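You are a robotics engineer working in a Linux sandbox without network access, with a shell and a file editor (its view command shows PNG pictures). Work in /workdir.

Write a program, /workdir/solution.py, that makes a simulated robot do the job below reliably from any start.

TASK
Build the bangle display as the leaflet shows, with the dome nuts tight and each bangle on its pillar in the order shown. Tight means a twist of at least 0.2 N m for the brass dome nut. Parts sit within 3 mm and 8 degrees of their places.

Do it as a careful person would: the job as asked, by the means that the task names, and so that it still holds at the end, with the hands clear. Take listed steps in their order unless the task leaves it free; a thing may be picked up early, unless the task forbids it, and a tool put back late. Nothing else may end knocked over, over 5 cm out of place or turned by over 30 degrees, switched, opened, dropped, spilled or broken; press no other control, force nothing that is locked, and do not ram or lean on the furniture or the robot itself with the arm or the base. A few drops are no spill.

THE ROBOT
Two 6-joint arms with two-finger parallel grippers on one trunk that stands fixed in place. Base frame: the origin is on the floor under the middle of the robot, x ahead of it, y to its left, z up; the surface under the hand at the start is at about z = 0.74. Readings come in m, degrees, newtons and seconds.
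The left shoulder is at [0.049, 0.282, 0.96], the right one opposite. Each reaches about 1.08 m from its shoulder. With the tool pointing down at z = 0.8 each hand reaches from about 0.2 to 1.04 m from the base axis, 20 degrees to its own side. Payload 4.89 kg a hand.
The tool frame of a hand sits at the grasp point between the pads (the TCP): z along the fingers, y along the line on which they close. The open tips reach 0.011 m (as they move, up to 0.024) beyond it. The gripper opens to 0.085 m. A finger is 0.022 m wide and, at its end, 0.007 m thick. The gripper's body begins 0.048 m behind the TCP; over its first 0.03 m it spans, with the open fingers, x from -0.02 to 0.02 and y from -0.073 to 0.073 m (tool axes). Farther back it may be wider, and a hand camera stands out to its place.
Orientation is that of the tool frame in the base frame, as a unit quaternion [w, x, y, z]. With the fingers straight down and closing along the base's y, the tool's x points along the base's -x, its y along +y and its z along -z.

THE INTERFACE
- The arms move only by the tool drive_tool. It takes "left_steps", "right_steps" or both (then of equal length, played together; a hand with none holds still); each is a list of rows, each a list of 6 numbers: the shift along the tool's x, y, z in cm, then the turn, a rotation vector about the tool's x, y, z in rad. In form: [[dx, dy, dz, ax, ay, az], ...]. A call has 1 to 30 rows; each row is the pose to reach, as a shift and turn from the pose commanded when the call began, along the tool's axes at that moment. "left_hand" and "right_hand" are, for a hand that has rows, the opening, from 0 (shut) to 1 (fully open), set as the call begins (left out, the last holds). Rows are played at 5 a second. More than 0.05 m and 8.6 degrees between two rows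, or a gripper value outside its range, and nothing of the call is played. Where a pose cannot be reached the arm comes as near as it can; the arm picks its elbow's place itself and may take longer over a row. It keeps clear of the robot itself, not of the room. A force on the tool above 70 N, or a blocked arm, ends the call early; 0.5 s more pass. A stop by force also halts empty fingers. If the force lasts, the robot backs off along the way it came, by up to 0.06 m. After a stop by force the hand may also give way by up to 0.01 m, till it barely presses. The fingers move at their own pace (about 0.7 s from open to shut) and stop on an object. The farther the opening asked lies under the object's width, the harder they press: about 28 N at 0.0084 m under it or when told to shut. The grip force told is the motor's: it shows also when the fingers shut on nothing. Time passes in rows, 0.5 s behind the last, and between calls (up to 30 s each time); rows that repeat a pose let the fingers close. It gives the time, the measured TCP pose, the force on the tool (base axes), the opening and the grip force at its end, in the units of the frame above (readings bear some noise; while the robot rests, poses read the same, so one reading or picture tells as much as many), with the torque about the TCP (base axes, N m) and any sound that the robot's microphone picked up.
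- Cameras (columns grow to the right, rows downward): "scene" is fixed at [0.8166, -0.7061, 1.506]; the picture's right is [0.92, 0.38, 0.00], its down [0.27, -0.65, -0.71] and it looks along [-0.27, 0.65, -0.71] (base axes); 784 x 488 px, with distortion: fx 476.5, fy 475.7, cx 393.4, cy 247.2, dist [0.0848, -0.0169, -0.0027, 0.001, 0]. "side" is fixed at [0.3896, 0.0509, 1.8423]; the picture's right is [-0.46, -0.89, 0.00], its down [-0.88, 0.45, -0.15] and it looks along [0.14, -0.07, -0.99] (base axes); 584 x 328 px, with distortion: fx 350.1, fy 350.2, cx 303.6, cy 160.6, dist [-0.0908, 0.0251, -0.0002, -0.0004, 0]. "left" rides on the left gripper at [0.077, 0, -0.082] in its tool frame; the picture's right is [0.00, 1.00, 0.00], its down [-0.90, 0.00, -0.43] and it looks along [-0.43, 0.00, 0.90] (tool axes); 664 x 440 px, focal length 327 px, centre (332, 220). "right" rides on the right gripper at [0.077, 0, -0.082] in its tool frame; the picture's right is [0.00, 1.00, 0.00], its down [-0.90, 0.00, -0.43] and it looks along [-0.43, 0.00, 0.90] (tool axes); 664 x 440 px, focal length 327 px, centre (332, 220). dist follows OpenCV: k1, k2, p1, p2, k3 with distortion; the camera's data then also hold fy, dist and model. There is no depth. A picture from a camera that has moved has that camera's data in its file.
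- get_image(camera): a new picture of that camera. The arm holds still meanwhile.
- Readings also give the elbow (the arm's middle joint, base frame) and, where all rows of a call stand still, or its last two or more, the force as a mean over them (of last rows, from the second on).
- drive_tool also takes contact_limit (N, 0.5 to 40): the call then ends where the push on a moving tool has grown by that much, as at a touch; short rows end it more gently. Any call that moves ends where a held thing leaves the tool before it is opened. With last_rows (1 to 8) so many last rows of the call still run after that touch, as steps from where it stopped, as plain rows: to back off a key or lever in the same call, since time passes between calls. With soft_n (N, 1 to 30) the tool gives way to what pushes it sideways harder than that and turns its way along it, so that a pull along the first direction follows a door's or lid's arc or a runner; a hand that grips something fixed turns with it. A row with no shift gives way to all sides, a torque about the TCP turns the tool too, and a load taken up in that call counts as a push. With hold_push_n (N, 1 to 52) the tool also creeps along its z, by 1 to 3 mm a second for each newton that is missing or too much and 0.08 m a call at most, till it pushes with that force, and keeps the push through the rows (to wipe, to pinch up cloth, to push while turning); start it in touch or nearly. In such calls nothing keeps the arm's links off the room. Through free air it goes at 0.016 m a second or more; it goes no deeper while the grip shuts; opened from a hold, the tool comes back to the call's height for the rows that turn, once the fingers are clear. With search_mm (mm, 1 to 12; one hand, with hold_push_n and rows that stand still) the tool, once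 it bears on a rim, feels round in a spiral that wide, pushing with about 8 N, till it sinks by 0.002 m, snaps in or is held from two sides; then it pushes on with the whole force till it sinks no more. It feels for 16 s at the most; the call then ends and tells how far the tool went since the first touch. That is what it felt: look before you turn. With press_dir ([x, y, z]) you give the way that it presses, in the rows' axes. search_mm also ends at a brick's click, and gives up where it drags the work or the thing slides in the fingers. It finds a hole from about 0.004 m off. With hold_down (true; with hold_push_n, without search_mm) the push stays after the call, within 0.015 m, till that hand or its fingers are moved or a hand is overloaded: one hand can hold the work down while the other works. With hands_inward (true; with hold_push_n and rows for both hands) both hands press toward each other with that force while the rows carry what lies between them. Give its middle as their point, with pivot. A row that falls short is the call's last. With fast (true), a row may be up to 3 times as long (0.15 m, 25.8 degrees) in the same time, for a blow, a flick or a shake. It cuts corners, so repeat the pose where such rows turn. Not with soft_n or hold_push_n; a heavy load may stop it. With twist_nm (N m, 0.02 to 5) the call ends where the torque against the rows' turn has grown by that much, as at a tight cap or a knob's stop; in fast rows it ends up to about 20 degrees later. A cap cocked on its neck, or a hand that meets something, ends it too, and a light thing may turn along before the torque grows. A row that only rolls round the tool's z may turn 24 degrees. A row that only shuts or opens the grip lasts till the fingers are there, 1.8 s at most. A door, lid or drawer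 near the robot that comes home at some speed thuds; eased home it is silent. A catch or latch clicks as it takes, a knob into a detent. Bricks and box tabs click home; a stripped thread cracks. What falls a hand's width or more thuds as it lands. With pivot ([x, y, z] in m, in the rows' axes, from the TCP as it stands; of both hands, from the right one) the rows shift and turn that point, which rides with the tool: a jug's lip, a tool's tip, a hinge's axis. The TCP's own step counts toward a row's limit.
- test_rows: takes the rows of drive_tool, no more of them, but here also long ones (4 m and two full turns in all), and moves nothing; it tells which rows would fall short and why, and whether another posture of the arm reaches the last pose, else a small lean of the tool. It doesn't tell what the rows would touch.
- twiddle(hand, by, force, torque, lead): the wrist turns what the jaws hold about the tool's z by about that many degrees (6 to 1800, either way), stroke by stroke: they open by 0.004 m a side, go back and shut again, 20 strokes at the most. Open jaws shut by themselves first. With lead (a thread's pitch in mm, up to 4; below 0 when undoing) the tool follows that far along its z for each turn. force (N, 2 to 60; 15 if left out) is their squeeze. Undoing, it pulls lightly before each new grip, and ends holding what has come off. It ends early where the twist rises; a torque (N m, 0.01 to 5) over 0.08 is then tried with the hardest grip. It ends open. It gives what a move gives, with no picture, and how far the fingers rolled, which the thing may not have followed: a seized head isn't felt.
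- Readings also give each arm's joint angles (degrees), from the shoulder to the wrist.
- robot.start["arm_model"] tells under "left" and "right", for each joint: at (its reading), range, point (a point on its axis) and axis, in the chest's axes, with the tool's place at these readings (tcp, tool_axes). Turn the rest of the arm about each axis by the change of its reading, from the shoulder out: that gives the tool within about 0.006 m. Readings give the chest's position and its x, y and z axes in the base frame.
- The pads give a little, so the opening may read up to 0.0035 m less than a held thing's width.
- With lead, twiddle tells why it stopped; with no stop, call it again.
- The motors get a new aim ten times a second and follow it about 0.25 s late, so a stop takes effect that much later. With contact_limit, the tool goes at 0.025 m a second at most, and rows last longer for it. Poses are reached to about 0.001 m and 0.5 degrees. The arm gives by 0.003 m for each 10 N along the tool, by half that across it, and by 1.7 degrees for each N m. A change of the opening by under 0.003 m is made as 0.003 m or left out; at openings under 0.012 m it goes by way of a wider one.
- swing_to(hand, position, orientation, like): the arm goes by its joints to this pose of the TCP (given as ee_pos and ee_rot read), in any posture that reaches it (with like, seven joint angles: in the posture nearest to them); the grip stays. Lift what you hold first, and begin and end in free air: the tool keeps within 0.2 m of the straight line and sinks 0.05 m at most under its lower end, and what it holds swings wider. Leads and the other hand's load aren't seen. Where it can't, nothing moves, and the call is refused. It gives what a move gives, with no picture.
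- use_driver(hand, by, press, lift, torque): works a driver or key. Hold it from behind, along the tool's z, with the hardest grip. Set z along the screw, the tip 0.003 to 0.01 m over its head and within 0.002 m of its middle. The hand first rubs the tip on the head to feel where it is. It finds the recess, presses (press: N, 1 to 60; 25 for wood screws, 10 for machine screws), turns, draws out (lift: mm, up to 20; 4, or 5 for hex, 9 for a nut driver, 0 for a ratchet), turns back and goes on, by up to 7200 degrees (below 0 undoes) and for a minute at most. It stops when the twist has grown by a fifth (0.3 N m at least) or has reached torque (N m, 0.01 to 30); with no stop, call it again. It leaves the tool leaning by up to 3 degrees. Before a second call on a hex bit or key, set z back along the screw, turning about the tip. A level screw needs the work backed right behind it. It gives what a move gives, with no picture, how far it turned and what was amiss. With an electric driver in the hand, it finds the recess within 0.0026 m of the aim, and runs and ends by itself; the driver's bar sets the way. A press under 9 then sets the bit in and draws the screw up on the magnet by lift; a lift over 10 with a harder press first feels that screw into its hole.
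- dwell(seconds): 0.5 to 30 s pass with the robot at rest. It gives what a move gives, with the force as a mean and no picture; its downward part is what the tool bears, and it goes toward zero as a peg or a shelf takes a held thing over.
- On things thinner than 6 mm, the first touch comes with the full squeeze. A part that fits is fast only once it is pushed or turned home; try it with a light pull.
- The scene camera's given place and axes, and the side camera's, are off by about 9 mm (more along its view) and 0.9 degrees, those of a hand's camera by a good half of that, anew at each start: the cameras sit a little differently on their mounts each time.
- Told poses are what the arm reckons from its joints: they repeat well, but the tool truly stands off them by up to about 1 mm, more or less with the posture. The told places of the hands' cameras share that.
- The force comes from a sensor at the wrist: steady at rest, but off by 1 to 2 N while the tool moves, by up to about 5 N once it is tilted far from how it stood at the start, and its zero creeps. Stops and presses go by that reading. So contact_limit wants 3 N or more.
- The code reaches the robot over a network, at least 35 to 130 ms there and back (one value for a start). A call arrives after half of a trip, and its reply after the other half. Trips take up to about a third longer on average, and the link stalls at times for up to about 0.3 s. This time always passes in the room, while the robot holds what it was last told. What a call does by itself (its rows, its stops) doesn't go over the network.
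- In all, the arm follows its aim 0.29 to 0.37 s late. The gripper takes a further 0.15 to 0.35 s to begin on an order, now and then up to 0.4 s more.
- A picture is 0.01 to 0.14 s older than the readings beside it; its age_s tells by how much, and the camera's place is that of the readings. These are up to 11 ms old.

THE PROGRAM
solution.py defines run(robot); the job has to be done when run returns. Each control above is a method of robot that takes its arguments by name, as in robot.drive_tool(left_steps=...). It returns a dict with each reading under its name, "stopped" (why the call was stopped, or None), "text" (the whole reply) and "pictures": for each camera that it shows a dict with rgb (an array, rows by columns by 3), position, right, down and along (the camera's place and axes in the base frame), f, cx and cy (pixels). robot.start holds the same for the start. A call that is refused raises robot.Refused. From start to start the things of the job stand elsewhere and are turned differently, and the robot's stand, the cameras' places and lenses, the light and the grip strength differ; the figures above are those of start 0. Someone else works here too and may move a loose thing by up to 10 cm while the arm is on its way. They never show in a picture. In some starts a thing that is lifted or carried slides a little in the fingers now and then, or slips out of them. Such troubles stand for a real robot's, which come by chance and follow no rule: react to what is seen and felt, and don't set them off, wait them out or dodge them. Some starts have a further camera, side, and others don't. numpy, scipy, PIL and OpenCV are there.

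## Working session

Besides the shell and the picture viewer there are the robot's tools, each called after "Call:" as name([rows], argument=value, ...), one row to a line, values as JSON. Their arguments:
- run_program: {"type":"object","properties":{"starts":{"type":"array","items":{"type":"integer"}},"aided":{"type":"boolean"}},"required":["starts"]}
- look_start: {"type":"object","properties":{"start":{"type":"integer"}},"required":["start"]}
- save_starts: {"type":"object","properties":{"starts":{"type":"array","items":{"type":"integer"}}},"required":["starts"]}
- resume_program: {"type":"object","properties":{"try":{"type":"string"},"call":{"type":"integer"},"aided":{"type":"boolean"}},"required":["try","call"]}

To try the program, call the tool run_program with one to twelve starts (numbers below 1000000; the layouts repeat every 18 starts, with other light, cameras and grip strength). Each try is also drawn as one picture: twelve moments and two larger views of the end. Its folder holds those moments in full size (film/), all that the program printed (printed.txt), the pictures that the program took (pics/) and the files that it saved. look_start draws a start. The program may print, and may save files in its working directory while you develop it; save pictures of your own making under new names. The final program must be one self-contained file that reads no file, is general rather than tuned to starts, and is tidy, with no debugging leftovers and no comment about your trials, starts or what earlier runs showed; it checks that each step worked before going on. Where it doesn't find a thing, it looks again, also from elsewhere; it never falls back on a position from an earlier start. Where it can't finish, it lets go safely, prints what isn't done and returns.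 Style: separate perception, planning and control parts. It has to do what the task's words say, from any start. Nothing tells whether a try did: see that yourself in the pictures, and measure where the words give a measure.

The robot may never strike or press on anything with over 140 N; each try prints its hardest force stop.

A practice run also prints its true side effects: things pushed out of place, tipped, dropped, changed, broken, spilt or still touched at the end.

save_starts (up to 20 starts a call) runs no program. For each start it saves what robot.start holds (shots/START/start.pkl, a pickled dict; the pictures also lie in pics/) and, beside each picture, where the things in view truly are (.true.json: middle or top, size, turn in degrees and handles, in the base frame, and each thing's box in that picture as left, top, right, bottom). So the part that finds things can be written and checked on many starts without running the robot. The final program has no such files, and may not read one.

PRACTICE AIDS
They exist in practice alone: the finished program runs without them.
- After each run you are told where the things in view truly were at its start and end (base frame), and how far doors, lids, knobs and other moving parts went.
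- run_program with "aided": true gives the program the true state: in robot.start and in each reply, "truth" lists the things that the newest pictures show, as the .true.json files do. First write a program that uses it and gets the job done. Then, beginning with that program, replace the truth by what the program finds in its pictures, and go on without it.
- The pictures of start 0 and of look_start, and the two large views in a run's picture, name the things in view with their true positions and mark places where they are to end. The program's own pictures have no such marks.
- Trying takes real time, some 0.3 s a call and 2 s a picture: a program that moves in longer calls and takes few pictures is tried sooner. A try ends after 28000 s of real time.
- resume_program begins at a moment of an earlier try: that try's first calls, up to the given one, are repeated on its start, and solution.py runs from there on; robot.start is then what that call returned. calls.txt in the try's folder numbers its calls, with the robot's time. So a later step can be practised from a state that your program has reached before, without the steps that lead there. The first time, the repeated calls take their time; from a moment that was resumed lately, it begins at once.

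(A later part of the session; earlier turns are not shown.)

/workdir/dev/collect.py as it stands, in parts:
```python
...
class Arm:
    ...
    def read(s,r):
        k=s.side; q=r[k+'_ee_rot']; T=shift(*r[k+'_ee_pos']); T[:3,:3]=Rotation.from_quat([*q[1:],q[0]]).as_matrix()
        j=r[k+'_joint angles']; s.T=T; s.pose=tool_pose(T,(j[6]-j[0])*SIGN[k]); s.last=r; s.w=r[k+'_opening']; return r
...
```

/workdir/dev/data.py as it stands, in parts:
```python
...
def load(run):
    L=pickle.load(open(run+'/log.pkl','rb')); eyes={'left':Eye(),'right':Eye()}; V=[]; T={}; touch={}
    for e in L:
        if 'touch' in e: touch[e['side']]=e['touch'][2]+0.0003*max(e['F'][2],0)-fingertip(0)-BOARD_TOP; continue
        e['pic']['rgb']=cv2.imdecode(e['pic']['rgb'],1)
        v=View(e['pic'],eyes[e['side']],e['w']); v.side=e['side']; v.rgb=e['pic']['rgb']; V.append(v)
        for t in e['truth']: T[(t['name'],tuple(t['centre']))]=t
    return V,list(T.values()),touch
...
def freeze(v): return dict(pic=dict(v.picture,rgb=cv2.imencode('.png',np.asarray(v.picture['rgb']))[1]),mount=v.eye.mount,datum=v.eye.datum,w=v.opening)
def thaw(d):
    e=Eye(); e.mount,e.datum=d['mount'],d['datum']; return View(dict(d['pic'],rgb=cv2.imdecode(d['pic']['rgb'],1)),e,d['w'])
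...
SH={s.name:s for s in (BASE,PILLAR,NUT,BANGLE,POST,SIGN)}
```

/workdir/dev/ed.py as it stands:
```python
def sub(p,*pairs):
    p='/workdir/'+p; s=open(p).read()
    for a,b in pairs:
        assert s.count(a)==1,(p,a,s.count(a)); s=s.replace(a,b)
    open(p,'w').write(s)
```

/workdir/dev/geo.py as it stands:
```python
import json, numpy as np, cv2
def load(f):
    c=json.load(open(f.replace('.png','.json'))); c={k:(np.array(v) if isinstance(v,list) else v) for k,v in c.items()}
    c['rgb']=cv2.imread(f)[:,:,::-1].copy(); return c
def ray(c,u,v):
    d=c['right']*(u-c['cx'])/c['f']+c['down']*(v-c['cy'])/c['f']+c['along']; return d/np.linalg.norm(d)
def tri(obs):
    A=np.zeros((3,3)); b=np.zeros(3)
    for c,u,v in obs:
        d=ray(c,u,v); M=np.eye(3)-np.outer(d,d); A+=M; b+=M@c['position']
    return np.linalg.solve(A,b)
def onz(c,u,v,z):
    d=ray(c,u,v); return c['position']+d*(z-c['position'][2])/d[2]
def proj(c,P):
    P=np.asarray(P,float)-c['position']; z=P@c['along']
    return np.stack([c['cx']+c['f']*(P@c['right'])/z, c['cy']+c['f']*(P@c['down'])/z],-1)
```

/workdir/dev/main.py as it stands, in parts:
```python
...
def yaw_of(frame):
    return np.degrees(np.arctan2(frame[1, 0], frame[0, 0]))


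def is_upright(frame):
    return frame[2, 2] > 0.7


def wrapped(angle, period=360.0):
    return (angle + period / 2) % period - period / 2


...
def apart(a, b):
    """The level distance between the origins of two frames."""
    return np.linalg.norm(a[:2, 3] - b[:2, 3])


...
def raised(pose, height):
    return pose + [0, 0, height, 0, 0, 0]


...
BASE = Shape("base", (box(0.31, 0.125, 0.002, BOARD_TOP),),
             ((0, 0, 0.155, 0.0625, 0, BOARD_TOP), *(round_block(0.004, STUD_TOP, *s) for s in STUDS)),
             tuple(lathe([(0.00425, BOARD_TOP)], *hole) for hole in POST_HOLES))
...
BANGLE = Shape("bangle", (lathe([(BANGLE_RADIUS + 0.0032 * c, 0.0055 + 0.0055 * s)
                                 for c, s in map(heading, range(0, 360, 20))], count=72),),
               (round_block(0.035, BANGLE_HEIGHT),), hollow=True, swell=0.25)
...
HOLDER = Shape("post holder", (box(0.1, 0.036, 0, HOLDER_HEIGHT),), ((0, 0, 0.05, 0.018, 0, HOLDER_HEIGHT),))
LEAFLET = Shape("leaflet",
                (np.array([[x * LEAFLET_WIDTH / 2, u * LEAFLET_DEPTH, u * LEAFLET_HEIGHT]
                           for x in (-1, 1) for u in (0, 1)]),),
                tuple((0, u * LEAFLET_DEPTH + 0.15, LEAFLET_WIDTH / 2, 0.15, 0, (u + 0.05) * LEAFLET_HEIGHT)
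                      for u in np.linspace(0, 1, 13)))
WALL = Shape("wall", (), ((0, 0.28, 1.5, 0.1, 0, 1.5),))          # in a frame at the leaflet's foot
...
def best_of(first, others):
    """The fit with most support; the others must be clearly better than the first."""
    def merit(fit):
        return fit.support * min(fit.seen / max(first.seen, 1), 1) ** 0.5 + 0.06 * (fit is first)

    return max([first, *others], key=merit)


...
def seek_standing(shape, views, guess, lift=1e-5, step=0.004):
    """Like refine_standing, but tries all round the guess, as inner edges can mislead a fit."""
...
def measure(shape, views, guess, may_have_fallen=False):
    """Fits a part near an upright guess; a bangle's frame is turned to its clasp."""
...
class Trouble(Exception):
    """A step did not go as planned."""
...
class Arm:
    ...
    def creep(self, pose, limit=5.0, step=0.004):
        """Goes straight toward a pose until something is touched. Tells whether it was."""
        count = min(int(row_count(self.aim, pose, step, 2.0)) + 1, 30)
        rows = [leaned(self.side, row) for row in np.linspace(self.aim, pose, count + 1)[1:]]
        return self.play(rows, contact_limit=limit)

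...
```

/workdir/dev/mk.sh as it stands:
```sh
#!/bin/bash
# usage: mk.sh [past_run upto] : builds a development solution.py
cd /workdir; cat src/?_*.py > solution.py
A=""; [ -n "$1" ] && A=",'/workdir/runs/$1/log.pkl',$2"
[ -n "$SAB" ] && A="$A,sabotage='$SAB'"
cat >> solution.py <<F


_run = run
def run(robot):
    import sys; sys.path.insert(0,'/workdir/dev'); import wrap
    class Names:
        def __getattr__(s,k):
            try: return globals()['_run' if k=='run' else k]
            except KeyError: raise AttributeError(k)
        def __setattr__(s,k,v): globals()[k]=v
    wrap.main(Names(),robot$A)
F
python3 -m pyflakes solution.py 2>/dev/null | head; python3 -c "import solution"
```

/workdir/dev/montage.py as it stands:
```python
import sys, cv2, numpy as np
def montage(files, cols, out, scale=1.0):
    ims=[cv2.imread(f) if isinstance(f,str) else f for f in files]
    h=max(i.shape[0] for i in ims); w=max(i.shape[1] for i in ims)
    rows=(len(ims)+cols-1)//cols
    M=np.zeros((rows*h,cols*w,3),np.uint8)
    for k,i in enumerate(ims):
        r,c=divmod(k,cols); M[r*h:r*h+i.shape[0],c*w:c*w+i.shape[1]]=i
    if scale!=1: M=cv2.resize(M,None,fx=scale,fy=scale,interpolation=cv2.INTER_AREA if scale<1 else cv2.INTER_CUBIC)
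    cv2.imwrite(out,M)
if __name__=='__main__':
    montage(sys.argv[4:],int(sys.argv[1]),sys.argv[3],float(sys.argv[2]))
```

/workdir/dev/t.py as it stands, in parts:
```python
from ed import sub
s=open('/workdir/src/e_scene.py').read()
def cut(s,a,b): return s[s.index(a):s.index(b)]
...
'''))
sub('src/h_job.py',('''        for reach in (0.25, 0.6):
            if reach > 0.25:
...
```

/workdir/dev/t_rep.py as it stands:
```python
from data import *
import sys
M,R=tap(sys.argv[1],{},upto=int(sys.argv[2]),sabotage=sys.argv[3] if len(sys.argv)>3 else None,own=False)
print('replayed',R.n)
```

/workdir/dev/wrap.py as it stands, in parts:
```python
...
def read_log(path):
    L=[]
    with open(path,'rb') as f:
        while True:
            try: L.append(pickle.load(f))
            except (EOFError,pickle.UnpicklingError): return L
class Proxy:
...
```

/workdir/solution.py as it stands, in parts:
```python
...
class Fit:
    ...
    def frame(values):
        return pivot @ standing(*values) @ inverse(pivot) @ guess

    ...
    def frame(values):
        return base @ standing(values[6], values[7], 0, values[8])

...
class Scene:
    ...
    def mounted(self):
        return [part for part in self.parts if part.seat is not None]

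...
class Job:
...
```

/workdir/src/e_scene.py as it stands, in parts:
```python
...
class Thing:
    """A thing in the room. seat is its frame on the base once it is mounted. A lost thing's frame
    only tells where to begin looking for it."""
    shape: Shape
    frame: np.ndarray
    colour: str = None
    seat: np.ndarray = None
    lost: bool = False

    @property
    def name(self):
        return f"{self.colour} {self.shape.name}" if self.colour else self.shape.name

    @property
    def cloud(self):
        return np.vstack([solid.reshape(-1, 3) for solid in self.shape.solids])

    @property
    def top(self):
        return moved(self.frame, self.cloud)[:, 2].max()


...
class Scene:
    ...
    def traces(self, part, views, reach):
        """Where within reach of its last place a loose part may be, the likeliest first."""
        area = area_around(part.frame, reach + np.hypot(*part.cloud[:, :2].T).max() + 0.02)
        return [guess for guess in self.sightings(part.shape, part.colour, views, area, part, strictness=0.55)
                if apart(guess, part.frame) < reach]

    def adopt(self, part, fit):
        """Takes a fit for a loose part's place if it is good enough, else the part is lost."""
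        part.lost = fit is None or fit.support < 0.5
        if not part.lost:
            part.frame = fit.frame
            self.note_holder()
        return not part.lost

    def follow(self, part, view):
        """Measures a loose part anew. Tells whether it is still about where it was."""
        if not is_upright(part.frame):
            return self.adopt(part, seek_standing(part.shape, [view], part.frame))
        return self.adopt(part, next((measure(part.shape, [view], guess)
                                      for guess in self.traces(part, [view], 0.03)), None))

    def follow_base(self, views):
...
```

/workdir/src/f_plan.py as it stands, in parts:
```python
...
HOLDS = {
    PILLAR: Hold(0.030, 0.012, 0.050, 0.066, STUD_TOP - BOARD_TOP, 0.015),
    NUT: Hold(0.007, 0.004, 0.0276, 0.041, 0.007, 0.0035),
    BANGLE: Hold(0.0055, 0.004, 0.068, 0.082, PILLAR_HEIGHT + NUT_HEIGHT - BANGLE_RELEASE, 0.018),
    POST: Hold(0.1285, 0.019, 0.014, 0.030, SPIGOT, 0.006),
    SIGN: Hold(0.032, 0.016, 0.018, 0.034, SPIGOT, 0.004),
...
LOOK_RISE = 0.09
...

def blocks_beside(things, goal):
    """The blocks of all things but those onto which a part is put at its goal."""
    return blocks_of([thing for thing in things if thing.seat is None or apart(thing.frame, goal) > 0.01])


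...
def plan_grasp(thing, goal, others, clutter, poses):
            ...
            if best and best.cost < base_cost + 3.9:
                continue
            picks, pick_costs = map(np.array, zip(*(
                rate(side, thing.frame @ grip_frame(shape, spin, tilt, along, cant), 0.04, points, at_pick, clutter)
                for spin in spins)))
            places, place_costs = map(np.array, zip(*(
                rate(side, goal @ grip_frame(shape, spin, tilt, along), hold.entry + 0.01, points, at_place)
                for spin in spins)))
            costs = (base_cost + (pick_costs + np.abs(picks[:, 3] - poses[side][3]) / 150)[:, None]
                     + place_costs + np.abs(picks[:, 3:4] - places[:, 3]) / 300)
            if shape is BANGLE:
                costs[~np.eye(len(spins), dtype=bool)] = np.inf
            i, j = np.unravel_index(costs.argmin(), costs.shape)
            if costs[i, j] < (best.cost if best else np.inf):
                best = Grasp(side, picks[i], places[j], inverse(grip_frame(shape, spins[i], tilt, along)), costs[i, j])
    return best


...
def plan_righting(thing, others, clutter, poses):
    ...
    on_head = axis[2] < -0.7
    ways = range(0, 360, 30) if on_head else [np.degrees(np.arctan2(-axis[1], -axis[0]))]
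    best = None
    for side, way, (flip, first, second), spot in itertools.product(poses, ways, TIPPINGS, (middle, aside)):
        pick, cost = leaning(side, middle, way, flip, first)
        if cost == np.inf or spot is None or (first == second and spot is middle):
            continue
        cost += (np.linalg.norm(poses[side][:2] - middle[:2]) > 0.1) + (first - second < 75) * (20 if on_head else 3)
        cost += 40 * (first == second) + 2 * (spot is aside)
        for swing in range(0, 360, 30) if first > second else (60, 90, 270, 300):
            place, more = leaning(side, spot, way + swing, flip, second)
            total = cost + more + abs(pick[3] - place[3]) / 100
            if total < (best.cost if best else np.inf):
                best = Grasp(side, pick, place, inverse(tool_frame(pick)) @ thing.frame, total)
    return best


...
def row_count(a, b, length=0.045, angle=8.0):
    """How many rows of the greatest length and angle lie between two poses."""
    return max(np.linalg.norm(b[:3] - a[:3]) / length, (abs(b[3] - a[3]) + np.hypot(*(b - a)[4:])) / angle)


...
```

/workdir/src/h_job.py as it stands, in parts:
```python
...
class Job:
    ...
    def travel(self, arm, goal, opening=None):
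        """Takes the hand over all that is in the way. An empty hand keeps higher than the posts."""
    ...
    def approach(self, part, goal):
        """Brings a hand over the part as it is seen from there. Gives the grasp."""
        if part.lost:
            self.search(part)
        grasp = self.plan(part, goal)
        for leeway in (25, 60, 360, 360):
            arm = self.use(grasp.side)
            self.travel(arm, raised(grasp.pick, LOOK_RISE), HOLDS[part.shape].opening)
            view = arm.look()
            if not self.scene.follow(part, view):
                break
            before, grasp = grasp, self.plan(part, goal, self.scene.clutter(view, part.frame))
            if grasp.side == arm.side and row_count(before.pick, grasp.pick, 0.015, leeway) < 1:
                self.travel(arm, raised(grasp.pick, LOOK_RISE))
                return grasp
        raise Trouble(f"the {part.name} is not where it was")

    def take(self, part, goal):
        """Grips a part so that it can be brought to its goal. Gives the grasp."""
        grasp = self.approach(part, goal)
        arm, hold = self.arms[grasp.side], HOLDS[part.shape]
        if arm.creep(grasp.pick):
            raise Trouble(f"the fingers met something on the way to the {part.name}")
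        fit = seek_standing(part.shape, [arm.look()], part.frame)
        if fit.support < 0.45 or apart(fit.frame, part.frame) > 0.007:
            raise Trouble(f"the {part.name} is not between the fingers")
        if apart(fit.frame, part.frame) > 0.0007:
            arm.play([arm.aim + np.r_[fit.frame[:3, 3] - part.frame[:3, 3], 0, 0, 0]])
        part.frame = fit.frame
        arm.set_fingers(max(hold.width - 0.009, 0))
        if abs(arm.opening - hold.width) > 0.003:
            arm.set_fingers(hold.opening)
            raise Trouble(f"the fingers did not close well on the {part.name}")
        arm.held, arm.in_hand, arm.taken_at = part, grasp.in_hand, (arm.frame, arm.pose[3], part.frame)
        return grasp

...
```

View /tmp/v.png

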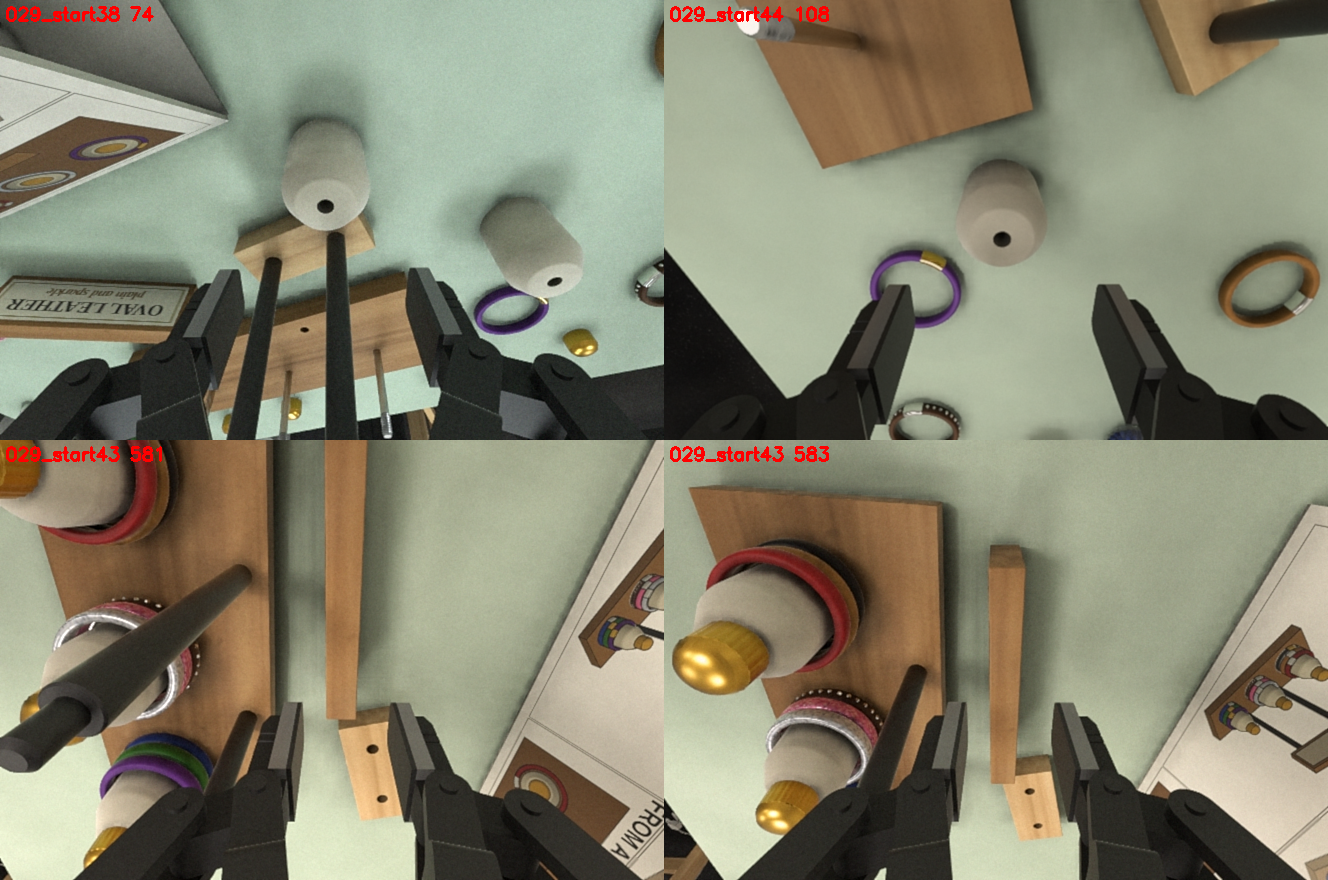

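```bash
cd /workdir && for s in 40 41 43 47; do echo "== $s"; grep -E "===|!!|found" runs/029_start$s/trace.txt | grep -B1 -A3 '!! [fs]' | grep -v "free None" | cut -c1-150 | head -24; done; awk '$1>=326 && $1<=345' runs/029_start37/trace.txt | cut -c1-150
```

```text
== 40
 196  324.2 === mount dome nut [-100.  -16.   91.    0.]
 203  338.6 !! stopped in row 5 (right hand): the held thing left the tool; the commanded pose is now the measured one []
 203  338.6 !! free the dome nut slipped out of the fingers
 205  341.8 === mount dome nut [-100.  -16.   91.    0.]
 205  341.8 !! search dome nut [597.3 -74.5 852.4   0.2]
 217  370.1 found [599. -70. 740.   0.]
 256  424.7 === mount dome nut [  0. -16.  91.   0.]
 276  457.3 === mount dome nut [100. -16.  91.   0.]
--
 569 1129.3 === mount red bangle [-100.  -16.   44.  -65.]
 589 1173.8 !! free the red bangle is not seen on its seat
 591 1177.2 === mount red bangle [-100.  -16.   44.  -65.]
 597 1193.5 === mount silver bangle [  0. -16.  44. -65.]
 613 1226.0 === mount purple bangle [100. -16.  44. -65.]
--
 668 1329.9 === mount header sign [  0.  46. 157.   0.]
== 41
 503 1098.8 === mount post [-50.  46.   8.   0.]
 505 1103.9 !! free the post is not where it was
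 505 1103.9 === mount post [-50.  46.   8.   0.]
 505 1103.9 !! search post [745.  -49.7 746.    0. ]
 518 1137.8 found [745.2 -49.5 746.   -0. ]
 534 1164.2 === mount post [50. 46.  8.  0.]
 556 1199.5 === mount header sign [  0.  46. 157.   0.]
== 43
 128  279.8 === mount dome nut [  0. -16.  91.   0.]
 133  291.6 !! free the dome nut is not between the fingers
 135  294.9 === mount dome nut [  0. -16.  91.   0.]
 137  297.1 !! free the dome nut is not where it was
 139  300.4 === mount dome nut [  0. -16.  91.   0.]
 139  300.4 !! search dome nut [484.5 129.4 740.    0. ]
 151  329.6 found [432.1 132.  740.   -0. ]
 171  364.9 === mount dome nut [100. -16.  91.   0.]
 195  408.1 === tighten [-100.  -16.   91.    0.]
--
 579 1264.0 === mount header sign [  0.  46. 157.   0.]
 587 1279.8 !! free the header sign is not where it was
 589 1283.7 === mount header sign [  0.  46. 157.   0.]
 597 1299.4 !! free the header sign is not where it was
 599 1303.3 === mount header sign [  0.  46. 157.   0.]
 607 1318.8 !! free the header sign is not where it was
 609 1322.5 === mount header sign [  0.  46. 157.   0.]
 617 1338.0 !! free the header sign is not where it was
 619 1341.7 === mount header sign [  0.  46. 157.   0.]
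 627 1357.2 !! free the header sign is not where it was
 629 1361.1 === mount header sign [  0.  46. 157.   0.]
== 47
  68  155.0 === mount pillar [  0. -16.  22.   0.]
  74  172.7 !! free the pillar is not between the fingers
  76  175.8 === mount pillar [  0. -16.  22.   0.]
  78  178.2 !! free the pillar is not where it was
  80  181.2 === mount pillar [  0. -16.  22.   0.]
  80  181.2 !! search pillar [ 693.8 -171.7  740.     0. ]
  92  209.8 found [ 638.7 -192.1  740.     0. ]
 110  244.0 === mount pillar [100. -16.  22.   0.]
 130  281.1 === mount dome nut [-100.  -16.   91.    0.]
--
 544 1167.8 === mount header sign [  0.  46. 157.   0.]
 326  744.8   inhand sup 0.82/217 [ 0.2 -0.4 -0.7  0. ] z 871.3
 326  744.8   clasp -1.0
 326  744.8   fit base sup 0.92/511 d [ 0.5  0.1 -0. ] [611.6  19.7 740.  -90.4]
 327  746.9   creep False [-0.5 -0.3 -0. ] z 868.7 F [-0.2  0.3  0.7]
 328  746.9   inhand sup 0.78/218 [-0. -0.  0. -0.] z 850.9
 328  746.9   clasp 0.0
 328  746.9   fit base sup 0.86/577 d [ 0.   0.1 -0. ] [611.6  19.8 740.  -90.4]
 335  756.4   centre [-0.67  0.05  0.05]
 336  763.2   creep False [-0.1 -0.2  0.2] z 801.0 F [0.4 0.6 0.7]
 337  763.2   inhand sup 0.98/83 [-15.8  -0.6  17.5  11.3] z 765.7
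 338  766.5   fingers 82.0 82.3 F [0.  0.7 0.6]
 340  768.2   fit bangle sup 0.93/99 d [-0.   0.3 -0.2] [595.6  20.2 761.8 154.6]
 340  768.2   SEAT brown bangle True
 340  768.2 === mount blue bangle [ 100.  -16.   22. -115.]
 340  768.2 plan right [565.  242.4 758.4  39.    0.    0. ] [594.9 -80.1 805.4 -70.4   0.    0. ] 7.2 clutter 
 343  781.3 cand bangle [[565.0, 242.4, 740.0]]
 343  781.3   measure bangle 1 sup 0.86/187 [565.4 242.9 740.  -95. ] axis [0. 0. 1.]
 343  781.3 plan right [565.4 242.9 758.4  40.    0.    0. ] [594.9 -80.1 805.4 -70.4   0.    0. ] 5.9 clutter 0
 345  789.2   creep False [ 0.6 -0.5 -1.2] z 757.2 F [-0.5 -0.5  0.4]
```

```bash
cd /workdir/dev && cat > c_follow.py <<'E'
from data import *
import sys,glob,os,contextlib
out=[]
for run in sorted(glob.glob('/workdir/runs/'+sys.argv[1]+'*')):
    run=os.path.basename(run)
    import types; M=types.ModuleType('m'); sys.modules['m']=M
    exec(compile(open(f'/workdir/runs/{run}/solution.py').read().split('\n_run = run')[0],'m','exec'),M.__dict__)
    R=wrap.Proxy(None,wrap.read_log(f'/workdir/runs/{run}/log.pkl'),None,None,io.StringIO())
    f0=M.Scene.follow
    def follow(s,part,view):
        d=dict(run=run,n=R.n,shape=part.shape.name,colour=part.colour,before=part.frame.copy(),view=freeze(view),truth=R.last.get('truth'),base=s.base.frame.copy(),
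               things=[(t.shape.name,t.frame.copy(),t.colour,t.seat) for t in s.things(but=part)])
        r=f0(s,part,view); d.update(ok=r,after=part.frame.copy()); out.append(d); return r
    M.Scene.follow=follow
    with contextlib.redirect_stdout(io.StringIO()):
        try: M.run(R)
        except wrap.Done: pass
    print(run,len(out),flush=True)
pickle.dump(out,open(f'/workdir/dev/follow_{sys.argv[2]}.pkl','wb'))
E
(python3 c_follow.py '029_start3' a > /tmp/a.txt 2>&1; python3 c_follow.py '029_start4[01]' b >> /tmp/a.txt 2>&1) & python3 c_follow.py '029_start4[2-7]' c > /tmp/b.txt 2>&1; wait; cat /tmp/a.txt /tmp/b.txt
```

```text
029_start36 20
029_start37 41
029_start38 50
029_start39 70
029_start40 19
029_start41 40
029_start42 20
029_start43 63
029_start44 73
029_start45 95
029_start46 113
029_start47 134
```

```bash
cd /workdir/dev && cat > t_follow.py <<'E'
from data import *
D=sum([pickle.load(open(f'follow_{k}.pkl','rb')) for k in 'abc'],[])
from collections import defaultdict
S=defaultdict(list)
for d in D:
    sh=SH[d['shape']]; v=thaw(d['view'])
    f=measure(sh,[v],d['before'])
    e0=e1=None
    T=[t for t in d['truth'] or [] if sh.name in t['name'] and (not d['colour'] or t['name'].startswith(d['colour']))]
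    def err(F): return min([np.linalg.norm(np.array(t['centre'][:2])-F[:2,3])*1000 for t in T],default=-1)
    row=(d['run'][9:],d['n'],d['colour'] or sh.name,d['ok'],'known-fit sup %.2f/%d'%(f.support,f.seen),'err before %.1f new %.1f old %.1f'%(err(d['before']),err(f.frame),err(d['after'])),'diff %.1f'%(apart(f.frame,d['after'])*1000))
    if f.support<0.72 or not d['ok'] or apart(f.frame,d['after'])>0.001 or err(f.frame)>3: print(*row)
    S[sh.name].append(f.support)
for k,v in S.items(): print(k,len(v),np.percentile(v,[0,5,25,50]))
E
python3 t_follow.py
```

```text
38 57 pillar False known-fit sup 0.33/130 err before 92.8 new 94.9 old 92.8 diff 3.2
38 74 pillar False known-fit sup 0.84/139 err before 1.1 new 0.6 old 1.1 diff 0.8
38 91 pillar False known-fit sup 0.77/138 err before 1.0 new 0.2 old 1.0 diff 0.9
38 108 pillar False known-fit sup 0.78/139 err before 1.2 new 0.5 old 1.2 diff 0.8
38 125 pillar False known-fit sup 0.79/139 err before 1.0 new 0.6 old 1.0 diff 0.6
38 142 pillar False known-fit sup 0.76/139 err before 1.1 new 0.2 old 1.1 diff 1.2
38 159 pillar True known-fit sup 0.83/139 err before 1.0 new 0.4 old 21.3 diff 21.2
38 161 pillar False known-fit sup 0.43/146 err before 21.3 new 18.0 old 21.3 diff 3.4
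41 342 brown True known-fit sup 0.72/187 err before 2.5 new 1.4 old 1.4 diff 0.0
41 505 post False known-fit sup 0.94/62 err before 1.7 new 1.2 old 1.7 diff 0.5
43 137 dome nut False known-fit sup 0.24/50 err before -1.0 new -1.0 old -1.0 diff 4.6
43 581 header sign True known-fit sup 0.98/196 err before 1.3 new 0.9 old 17.4 diff 16.4
43 583 header sign True known-fit sup 0.79/189 err before 17.4 new 16.7 old 0.5 diff 16.2
43 585 header sign True known-fit sup 0.98/201 err before 0.5 new 0.6 old 21.1 diff 20.5
43 587 header sign True known-fit sup 0.81/188 err before 21.1 new 19.7 old 0.8 diff 18.9
43 591 header sign True known-fit sup 0.99/199 err before 0.8 new 1.1 old 20.1 diff 19.0
43 593 header sign True known-fit sup 0.81/189 err before 20.1 new 19.4 old 0.9 diff 18.6
43 595 header sign True known-fit sup 0.99/199 err before 0.9 new 1.1 old 22.7 diff 21.7
43 597 header sign True known-fit sup 0.81/189 err before 22.7 new 22.1 old 1.0 diff 21.2
43 601 header sign True known-fit sup 0.96/201 err before 1.0 new 0.8 old 18.0 diff 17.2
43 603 header sign True known-fit sup 0.74/190 err before 18.0 new 19.1 old 0.5 diff 18.6
43 605 header sign True known-fit sup 0.99/198 err before 0.5 new 0.9 old 20.3 diff 19.4
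43 607 header sign True known-fit sup 0.82/190 err before 20.3 new 21.8 old 0.6 diff 21.2
43 611 header sign True known-fit sup 0.99/196 err before 0.6 new 1.0 old 21.7 diff 20.8
43 613 header sign True known-fit sup 0.80/189 err before 21.7 new 21.0 old 0.9 diff 20.1
43 615 header sign True known-fit sup 0.99/195 err before 0.9 new 0.8 old 22.4 diff 21.7
43 617 header sign True known-fit sup 0.81/190 err before 22.4 new 24.6 old 0.9 diff 23.8
43 621 header sign True known-fit sup 0.98/195 err before 0.9 new 1.2 old 23.2 diff 22.0
43 623 header sign True known-fit sup 0.78/190 err before 23.2 new 23.4 old 0.7 diff 22.7
43 625 header sign True known-fit sup 0.96/201 err before 0.7 new 1.2 old 20.9 diff 19.7
43 627 header sign True known-fit sup 0.84/190 err before 20.9 new 20.9 old 0.8 diff 20.2
43 631 header sign True known-fit sup 0.97/195 err before 0.8 new 1.1 old 20.0 diff 18.9
43 633 header sign True known-fit sup 0.83/189 err before 20.0 new 19.8 old 1.0 diff 18.8
44 108 pillar False known-fit sup 0.81/139 err before 1.3 new 1.4 old 1.3 diff 0.4
44 125 pillar False known-fit sup 0.84/139 err before 1.3 new 1.4 old 1.3 diff 0.3
44 142 pillar False known-fit sup 0.83/138 err before 1.2 new 1.4 old 1.2 diff 0.5
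44 159 pillar False known-fit sup 0.86/139 err before 1.3 new 1.0 old 1.3 diff 0.4
44 176 pillar False known-fit sup 0.81/139 err before 1.2 new 1.4 old 1.2 diff 0.4
44 193 pillar False known-fit sup 0.86/139 err before 1.3 new 1.3 old 1.3 diff 0.7
44 210 pillar False known-fit sup 0.83/139 err before 1.3 new 1.4 old 1.3 diff 0.8
46 430 red True known-fit sup 0.71/193 err before 0.2 new 0.8 old 0.8 diff 0.0
47 78 pillar False known-fit sup 0.14/135 err before 59.4 new 62.9 old 59.4 diff 5.1
pillar 51 [0.14 0.6  0.83 0.86]
dome nut 36 [0.24 0.91 0.94 0.96]
bangle 105 [0.71 0.76 0.8  0.85]
post 21 [0.83 0.88 0.92 0.95]
header sign 31 [0.74 0.79 0.82 0.98]
```

```bash
cd /workdir/dev && python3 - <<'E'
import ed
ed.sub('src/e_scene.py',
('''    only tells where to begin looking for it."""''','''    only tells where to begin looking for it. tried are the poses in which a hand has gone for it."""'''),
('''    lost: bool = False

''','''    lost: bool = False
    tried: tuple = ()

'''),
('''        part.lost = fit is None or fit.support < 0.5
''','''        part.lost = fit.support < 0.55
'''),
('''        if not is_upright(part.frame):
            return self.adopt(part, seek_standing(part.shape, [view], part.frame))
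        return self.adopt(part, next((measure(part.shape, [view], guess)
                                      for guess in self.traces(part, [view], 0.03)), None))
''','''        fit = measure(part.shape, [view], part.frame)
        if fit.support < 0.9 and is_upright(part.frame):
            fit = best_of(fit, [measure(part.shape, [view], guess) for guess in self.traces(part, [view], 0.03)])
        return self.adopt(part, fit)
'''))
ed.sub('src/f_plan.py',
('''def blocks_beside(things, goal):''','''def staleness(thing, pick):
    """The cost of going for a thing once more in a way that has not led to the goal."""
    return 3.0 * sum(row_count(pick, pose, 0.015, 25) < 1 for pose in thing.tried)


def blocks_beside(things, goal):'''),
('''            costs = (base_cost + (pick_costs + np.abs(picks[:, 3] - poses[side][3]) / 150)[:, None]
                     + place_costs + np.abs(picks[:, 3:4] - places[:, 3]) / 300)
''','''            pick_costs += np.abs(picks[:, 3] - poses[side][3]) / 150 + [staleness(thing, pick) for pick in picks]
            costs = base_cost + pick_costs[:, None] + place_costs + np.abs(picks[:, 3:4] - places[:, 3]) / 300
'''),
('''        cost += 40 * (first == second) + 2 * (spot is aside)
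''','''        cost += 40 * (first == second) + 2 * (spot is aside) + staleness(thing, pick)
'''))
ed.sub('src/h_job.py',
('''                self.travel(arm, raised(grasp.pick, LOOK_RISE))
                return grasp
        raise Trouble(f"the {part.name} is not where it was")
''','''                self.travel(arm, raised(grasp.pick, LOOK_RISE))
                return grasp
        part.tried += (grasp.pick,)
        raise Trouble(f"the {part.name} is not where it was")
'''),
('''        arm, hold = self.arms[grasp.side], HOLDS[part.shape]
        if arm.creep(grasp.pick):
''','''        arm, hold = self.arms[grasp.side], HOLDS[part.shape]
        part.tried += (grasp.pick,)
        if arm.creep(grasp.pick):
'''))
E
cat > t_follow2.py <<'E'
from data import *
D=sum([pickle.load(open(f'follow_{k}.pkl','rb')) for k in 'abc'],[])
A=dict(SH,**{'post holder':HOLDER,'leaflet':LEAFLET,'wall':WALL})
for d in D:
    sh=SH[d['shape']]; v=thaw(d['view']); s=Scene(); s.base=Thing(BASE,d['base'])
    p=Thing(sh,d['before'],d['colour']); s.parts=[Thing(A[a],b,c,e) for a,b,c,e in d['things'] if a in SH and a!='base']+[p]
    ok=s.follow(p,v)
    T=[t for t in d['truth'] or [] if sh.name in t['name'] and (not d['colour'] or t['name'].startswith(d['colour']))]
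    def err(F): return min([np.linalg.norm(np.array(t['centre'][:2])-F[:2,3])*1000 for t in T],default=-1)
    ye=wrapped(yaw_of(p.frame)-T[0]['yaw']) if sh is BANGLE and T else 0
    if not ok or err(p.frame)>2.3 or abs(ye)>3 or (not T and apart(p.frame,d['after'])>0.001): print(d['run'][9:],d['n'],p.name,d['ok'],ok,'err before %.1f now %.1f yaw %.1f'%(err(d['before']),err(p.frame),ye))
E
python3 t_follow2.py
```

```text
38 57 pillar False False err before 92.8 now 92.8 yaw 0.0
38 161 pillar False False err before 21.3 now 21.3 yaw 0.0
43 137 dome nut False False err before -1.0 now -1.0 yaw 0.0
47 78 pillar False False err before 59.4 now 59.4 yaw 0.0
```

```bash
cd /workdir/dev && ./mk.sh 029_start38 53 && python3 t_rep.py 029_start38 53 | tail -1
```

```text
replayed 54
```

Call:
resume_program(try="029_start38", call=53, aided=true)

```text
start 38: the program ran to its end; ended at 1311 s after 540 calls; force stops 0; side effects: none; picture: runs/030_start38/film.png
truly, at the start (base frame, m): oak display base middle [0.616, -0.09, 0.789], turned -89.0 degrees; cream velvet pillar middle [0.699, -0.336, 0.771], turned -101.0 degrees; cream velvet pillar middle [0.475, -0.268, 0.771], turned 144.0 degrees; cream velvet pillar middle [0.901, -0.241, 0.771], turned -13.0 degrees; black display bangle middle [0.757, 0.26, 0.745], turned -179.0 degrees; tan display bangle middle [0.8, -0.453, 0.745], turned -28.0 degrees; red display bangle middle [0.5, 0.156, 0.745], turned 165.0 degrees; brown studded display bangle middle [0.575, -0.469, 0.745], turned 57.0 degrees; pink glitter display bangle middle [0.787, 0.159, 0.745], turned -90.0 degrees; silver glitter display bangle middle [0.601, 0.281, 0.745], turned 1.0 degrees; blue display bangle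 middle [0.618, 0.15, 0.745], turned 29.0 degrees; green display bangle middle [0.474, 0.249, 0.745], turned 89.0 degrees; purple display bangle middle [0.589, -0.325, 0.745], turned -61.0 degrees; black sign post middle [0.75, -0.155, 0.827], turned -86.0 degrees; black sign post middle [0.754, -0.209, 0.827], turned -86.0 degrees; header sign middle [0.767, 0.01, 0.765], turned -118.0 degrees
truly, at the end (base frame, m): oak display base middle [0.612, -0.09, 0.789], turned -91.0 degrees; cream velvet pillar middle [0.595, -0.189, 0.793], turned -103.0 degrees; cream velvet pillar middle [0.597, -0.089, 0.793], turned 143.0 degrees; cream velvet pillar middle [0.597, 0.01, 0.793], turned -49.0 degrees; black display bangle middle [0.599, 0.01, 0.767], turned 156.0 degrees; tan display bangle middle [0.595, 0.011, 0.778], turned 179.0 degrees; red display bangle middle [0.599, 0.011, 0.789], turned -154.0 degrees; brown studded display bangle middle [0.596, -0.088, 0.767], turned 156.0 degrees; pink glitter display bangle middle [0.597, -0.09, 0.778], turned 176.0 degrees; silver glitter display bangle middle [0.597, -0.09, 0.789], turned -158.0 degrees; blue display bangle middle [0.596, -0.189, 0.767], turned 156.0 degrees; green display bangle middle [0.595, -0.188, 0.778], turned 179.0 degrees; purple display bangle middle [0.595, -0.189, 0.789], turned -156.0 degrees; black sign post middle [0.659, -0.04, 0.829], turned -79.0 degrees; black sign post middle [0.658, -0.14, 0.829], turned -86.0 degrees; header sign middle [0.659, -0.09, 0.922], turned -91.0 degrees
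Trying again: the pillar is not between the fingers.
Trying again: the pillar is not where it was.
calls 593 t 1311.3 cpu 37
```

```bash
cd /workdir/dev && python3 bang.py 030; awk '/=== mount black/{f=1} /=== mount brown/{f=0} f' ../runs/030_start38/trace.txt | cut -c1-150; awk '/=== mount tan/{f=1} /=== mount pink/{f=0} f' ../runs/030_start38/trace.txt | cut -c1-150;  awk '/=== mount red/{f=1} /=== mount silver/{f=0} f' ../runs/030_start38/trace.txt | cut -c1-150
```

```text
030_start38
  black   380 (0.2,1.8) +2
  brown   403 (-1.7,0.5) +2
  blue    426 (-0.7,2.2) +2
  tan     448 (-0.7,-2.3) +0
  pink    467 (0.3,1.5) -3
  green   485 (-1.7,1.2) +0
  red     500 (-0.8,1.7) +1 | 502 (-0.8,1.7) +2
  silver  517 (0.3,1.5) -1 | 519 (0.3,1.5) -2
  purple  534 (-0.7,1.2) +0
 362  812.4 === mount black bangle [-100.  -16.   22. -115.]
 362  812.4 plan left [757.3 259.2 758.4 -52.5   0.    0. ] [597.9   8.8 805.4 -76.6   0.    0. ] 6.6 clutter 
 364  818.3   measure bangle 1 sup 0.83/183 [ 757.4  259.2  740.  -179. ] axis [0. 0. 1.]
 364  818.3 cand bangle [[757.3, 259.2, 740.0]]
 364  818.3   measure bangle 1 sup 0.83/183 [ 757.4  259.2  740.  -179. ] axis [0. 0. 1.]
 364  818.3 plan left [757.4 259.2 758.4 -51.5   0.    0. ] [597.9   8.8 805.4 -76.6   0.    0. ] 5.1 clutter 0
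 366  826.2   creep False [ 0.1 -0.2 -0.4] z 758.0 F [-0.6 -0.4  0.7]
 367  826.2   fit bangle sup 0.69/251 d [-0.5  0.2  0. ] [ 756.9  259.4  740.  -179. ]
 368  828.6   fingers 59.0 67.1 F [-0.7 -0.3  1.1]
 370  833.6   inhand sup 0.90/210 [ 1.8 -0.6 -1.  -0.1] z 871.7
 370  833.6   clasp 0.0
 370  833.6   fit base sup 0.96/338 d [-3.   0.9 -0. ] [612.4 -90.  740.  -90.6]
 371  835.8   creep False [-0.1  0.2 -0.2] z 868.2 F [-1.  -0.7  0.4]
 372  835.8   inhand sup 0.89/210 [-0.1 -0.   0.1 -0.1] z 850.7
 372  835.8   clasp 0.0
 372  835.8   fit base sup 0.91/418 d [0.1 0.1 0. ] [612.5 -89.9 740.  -90.7]
 377  843.0   centre [0.02 0.23 0.2 ]
 378  849.7   creep False [ 0.3 -0.1 -0.3] z 800.3 F [-1.  -0.4  0.5]
 379  849.7   inhand sup 0.87/113 [-0.5  0.4  1.1 -0.1] z 781.8
 380  851.3   fingers 82.0 82.4 F [-0.6 -0.6  0.8]
 382  853.0   fit bangle sup 0.85/95 d [ 0.9 -0.9 -0.4] [598.6   9.3 761.6 154.3]
 382  853.0   SEAT black bangle True
 428  951.5 === mount tan bangle [-100.  -16.   33.  -90.]
 428  951.5 plan right [ 799.5 -453.8  758.4  -65.5    0.     0. ] [598.5  10.  805.4 141.8   0.    0. ] 7.3 clutter 
 431  963.4   measure bangle 1 sup 0.87/181 [ 799.6 -453.9  740.   -28. ] axis [0. 0. 1.]
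 431  963.4 cand bangle [[799.5, -453.8, 740.0]]
 431  963.4   measure bangle 1 sup 0.82/181 [ 799.5 -453.9  740.   -28. ] axis [0. 0. 1.]
 431  963.4 plan right [ 799.6 -453.9  758.4  -65.5    0.     0. ] [598.5  10.  805.4 141.8   0.    0. ] 5.9 clutter 0
 433  970.6   creep False [-0.4 -0.6 -0.2] z 758.3 F [-0.4 -0.4  0.9]
 434  970.6   fit bangle sup 0.83/245 d [0.2 0.1 0. ] [ 799.8 -453.8  740.   -28. ]
 435  973.0   fingers 59.0 67.1 F [-0.8 -0.3  0.9]
 438  983.6   inhand sup 0.90/204 [ 0.1 -0.2 -1.2  0.1] z 871.8
 438  983.6   clasp -1.0
 438  983.6   fit base sup 0.95/494 d [-0.7 -0.4  0. ] [612.6 -90.6 740.  -90.7]
 439  985.8   creep False [0.  0.1 0.5] z 868.8 F [-0.5 -0.5  0.8]
 440  985.8   inhand sup 0.86/204 [ 0.1 -0.  -0.1  0.1] z 851.0
 440  985.8   clasp 1.0
 440  985.8   fit base sup 0.87/596 d [-0.5  0.3  0. ] [612.1 -90.3 740.  -90.7]
 445  993.1   centre [ 0.03  0.05 -0.37]
 446  999.8   creep False [ 0.3 -0.4  0.5] z 800.3 F [-0.8 -0.7  0.4]
 447  999.8   inhand sup 0.81/108 [ 0.1 -0.  -0.1  0.1] z 782.5
 448 1001.4   fingers 82.0 82.4 F [-0.5 -0.7  0.6]
 450 1003.2   fit bangle sup 0.82/96 d [-2.1 -0.   0.2] [595.2   9.9 773.2 179.3]
 450 1003.2   SEAT tan bangle True
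 487 1090.2 === mount red bangle [-100.  -16.   44.  -65.]
 487 1090.2 plan left [500.8 155.5 758.4  -0.    0.    0. ] [597.7  10.1 808.4  39.3   0.    0. ] 5.7 clutter 
 490 1100.7   measure bangle 1 sup 0.79/184 [500.8 155.1 740.  165. ] axis [0. 0. 1.]
 490 1100.7 cand bangle [[500.8, 155.5, 740.0]]
 490 1100.7   measure bangle 1 sup 0.80/184 [500.9 155.1 740.  165. ] axis [0. 0. 1.]
 490 1100.7 plan left [500.8 155.1 758.4  -0.    0.    0. ] [597.7  10.1 808.4  39.3   0.    0. ] 4.7 clutter 0
 492 1107.9   creep False [ 0.4  0.2 -0. ] z 758.4 F [-0.3 -0.5  0.6]
 493 1107.9   fit bangle sup 0.80/251 d [-0.1 -0.2  0. ] [500.8 154.9 740.  165. ]
 494 1110.3   fingers 59.0 67.6 F [-0.7  0.   0.8]
 496 1114.9   inhand sup 0.82/210 [ 2.3 -0.6 -0.3 -0. ] z 874.6
 496 1114.9   clasp -1.0
 496 1114.9   fit base sup 0.89/540 d [ 0.1 -0.6 -0. ] [612.7 -90.7 740.  -90.7]
 497 1117.3   creep False [ 0.1 -0.2  0.6] z 872.8 F [-0.8  0.1  0.5]
 498 1117.3   inhand sup 0.80/210 [ 0.1  0.  -0.1 -0. ] z 855.1
 498 1117.3   clasp 0.0
 498 1117.3   fit base sup 0.86/612 d [-0.1 -0.2 -0. ] [612.6 -90.9 740.  -90.7]
 499 1119.0   centre [ 0.09  0.04 -0.11]
 500 1125.7   creep False [0.3 0.2 0.5] z 804.2 F [-0.2 -0.5  0.2]
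 501 1125.7   inhand sup 0.71/119 [-0.2  0.   0.1  0.1] z 786.2
 502 1127.5   fingers 82.0 82.4 F [-0.7 -0.2  0.7]
 504 1129.2   fit bangle sup 0.81/123 d [ 1.4  1.1 -0.1] [ 599.2   10.4  784.  -155.7]
 504 1129.2   SEAT red bangle True
```

```bash
cd /workdir/dev && python3 bang.py 029 | python3 -c "
import sys,re,numpy as np
R=[];run=''
for l in sys.stdin:
    if l.startswith('0'): run=l.strip(); continue
    m=re.findall(r'\(([-\d.]+),([-\d.]+)\) ([-+]\d+)',l)[-1]; x,y,a=map(float,m); R.append((np.hypot(x,y),x,y,a,run,l.split()[0]))
R.sort(reverse=True)
for r in R[:8]: print(r)
A=np.array([r[:4] for r in R]); print(len(A),A.mean(0),A.std(0),np.abs(A).max(0))
"; grep -h twist ../runs/029*/trace.txt ../runs/030*/trace.txt | awk '{printf "%s ",$4}'
```

```text
(np.float64(3.640054944640259), 1.0, 3.5, -2.0, '029_start46', 'tan')
(np.float64(2.692582403567252), 1.0, 2.5, 0.0, '029_start46', 'pink')
(np.float64(2.5079872407968904), 0.2, 2.5, 1.0, '029_start39', 'pink')
(np.float64(2.5079872407968904), 0.2, 2.5, 1.0, '029_start36', 'blue')
(np.float64(2.5079872407968904), 0.2, 2.5, -1.0, '029_start39', 'silver')
(np.float64(2.5), 2.0, 1.5, -2.0, '029_start46', 'red')
(np.float64(2.5), 0.0, 2.5, -3.0, '029_start37', 'red')
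(np.float64(2.483948469674844), 1.6, 1.9, 1.0, '029_start42', 'blue')
90 [ 1.33938405  0.20888889  0.74777778 -0.04444444] [0.62888378 0.73509553 1.02287479 1.47506016] [3.64005494 2.         3.5        4.        ]
0.41 0.38 0.32 0.45 0.44 0.44 0.4 0.31 0.31999999999999995 0.34 0.39999999999999997 0.38 0.34 0.32 0.36 0.45 0.35 0.32 0.33 0.4 0.34 0.33 0.39999999999999997 0.37 0.39 0.41 0.36 0.38 0.29000000000000004 0.48 0.38 0.3 0.43 
```

```bash
cd /workdir/dev && cat > c_bang.py <<'E'
from data import *
import sys,glob,os,contextlib
out=[]
for run in sorted(glob.glob('/workdir/runs/'+sys.argv[1]+'*')):
    run=os.path.basename(run)
    import types; M=types.ModuleType('m'); sys.modules['m']=M
    exec(compile(open(f'/workdir/runs/{run}/solution.py').read().split('\n_run = run')[0],'m','exec'),M.__dict__)
    R=wrap.Proxy(None,wrap.read_log(f'/workdir/runs/{run}/log.pkl'),None,None,io.StringIO())
    f0,s0,l0=M.Job.sight_load,M.Scene.is_seated,M.Job.let_go
    def sight(j,arm):
        before=arm.in_hand.copy(); v=f0(j,arm)
        if arm.held.shape is M.BANGLE: out.append(dict(k='hand',run=run,n=R.n,colour=arm.held.colour,side=arm.side,before=before,after=arm.in_hand.copy(),tool=v.tool,view=freeze(v),truth=R.last.get('truth'),base=j.scene.base.frame.copy(),
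             things=[(t.shape.name,t.frame.copy(),t.colour,t.seat) for t in j.scene.mounted()]))
        return v
    def seated(s,part,seat,views):
        r=s0(s,part,seat,views)
        if part.shape is M.BANGLE: out.append(dict(k='seat',run=run,n=R.n,colour=part.colour,seat=seat,truth=R.last.get('truth'),base=s.base.frame.copy(),view=freeze(views[0]),things=[(t.shape.name,t.frame.copy(),t.colour,t.seat) for t in s.mounted()]))
        return r
    M.Job.sight_load,M.Scene.is_seated=sight,seated
    with contextlib.redirect_stdout(io.StringIO()):
        try: M.run(R)
        except wrap.Done: pass
    print(run,len(out),flush=True)
pickle.dump(out,open(f'/workdir/dev/bang_{sys.argv[2]}.pkl','wb'))
E
(python3 c_bang.py '029_start3[679]' a > /tmp/a.txt 2>&1; python3 c_bang.py '029_start4[01]' b >> /tmp/a.txt 2>&1; python3 c_bang.py '030' d >> /tmp/a.txt 2>&1) & python3 c_bang.py '029_start4[23567]' c > /tmp/b.txt 2>&1; wait; cat /tmp/a.txt /tmp/b.txt | tr '\n' ' '; python3 - <<'E'
import pickle
d=pickle.load(open('/workdir/dev/bang_a.pkl','rb'))[0]
print([t for t in d['truth'] if 'black display' in t['name']])
E
```

```text
029_start36 36 029_start37 75 029_start39 112 029_start40 37 029_start41 73 030_start38 36 029_start42 36 029_start43 73 029_start45 109 029_start46 145 029_start47 181 [{'name': 'black display bangle', 'centre': [0.61, 0.12, 0.876], 'size': [0.068, 0.068, 0.011], 'yaw': 152.0, 'tilt': 0, 'foot_top_z': [0.871, 0.882]}]
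```

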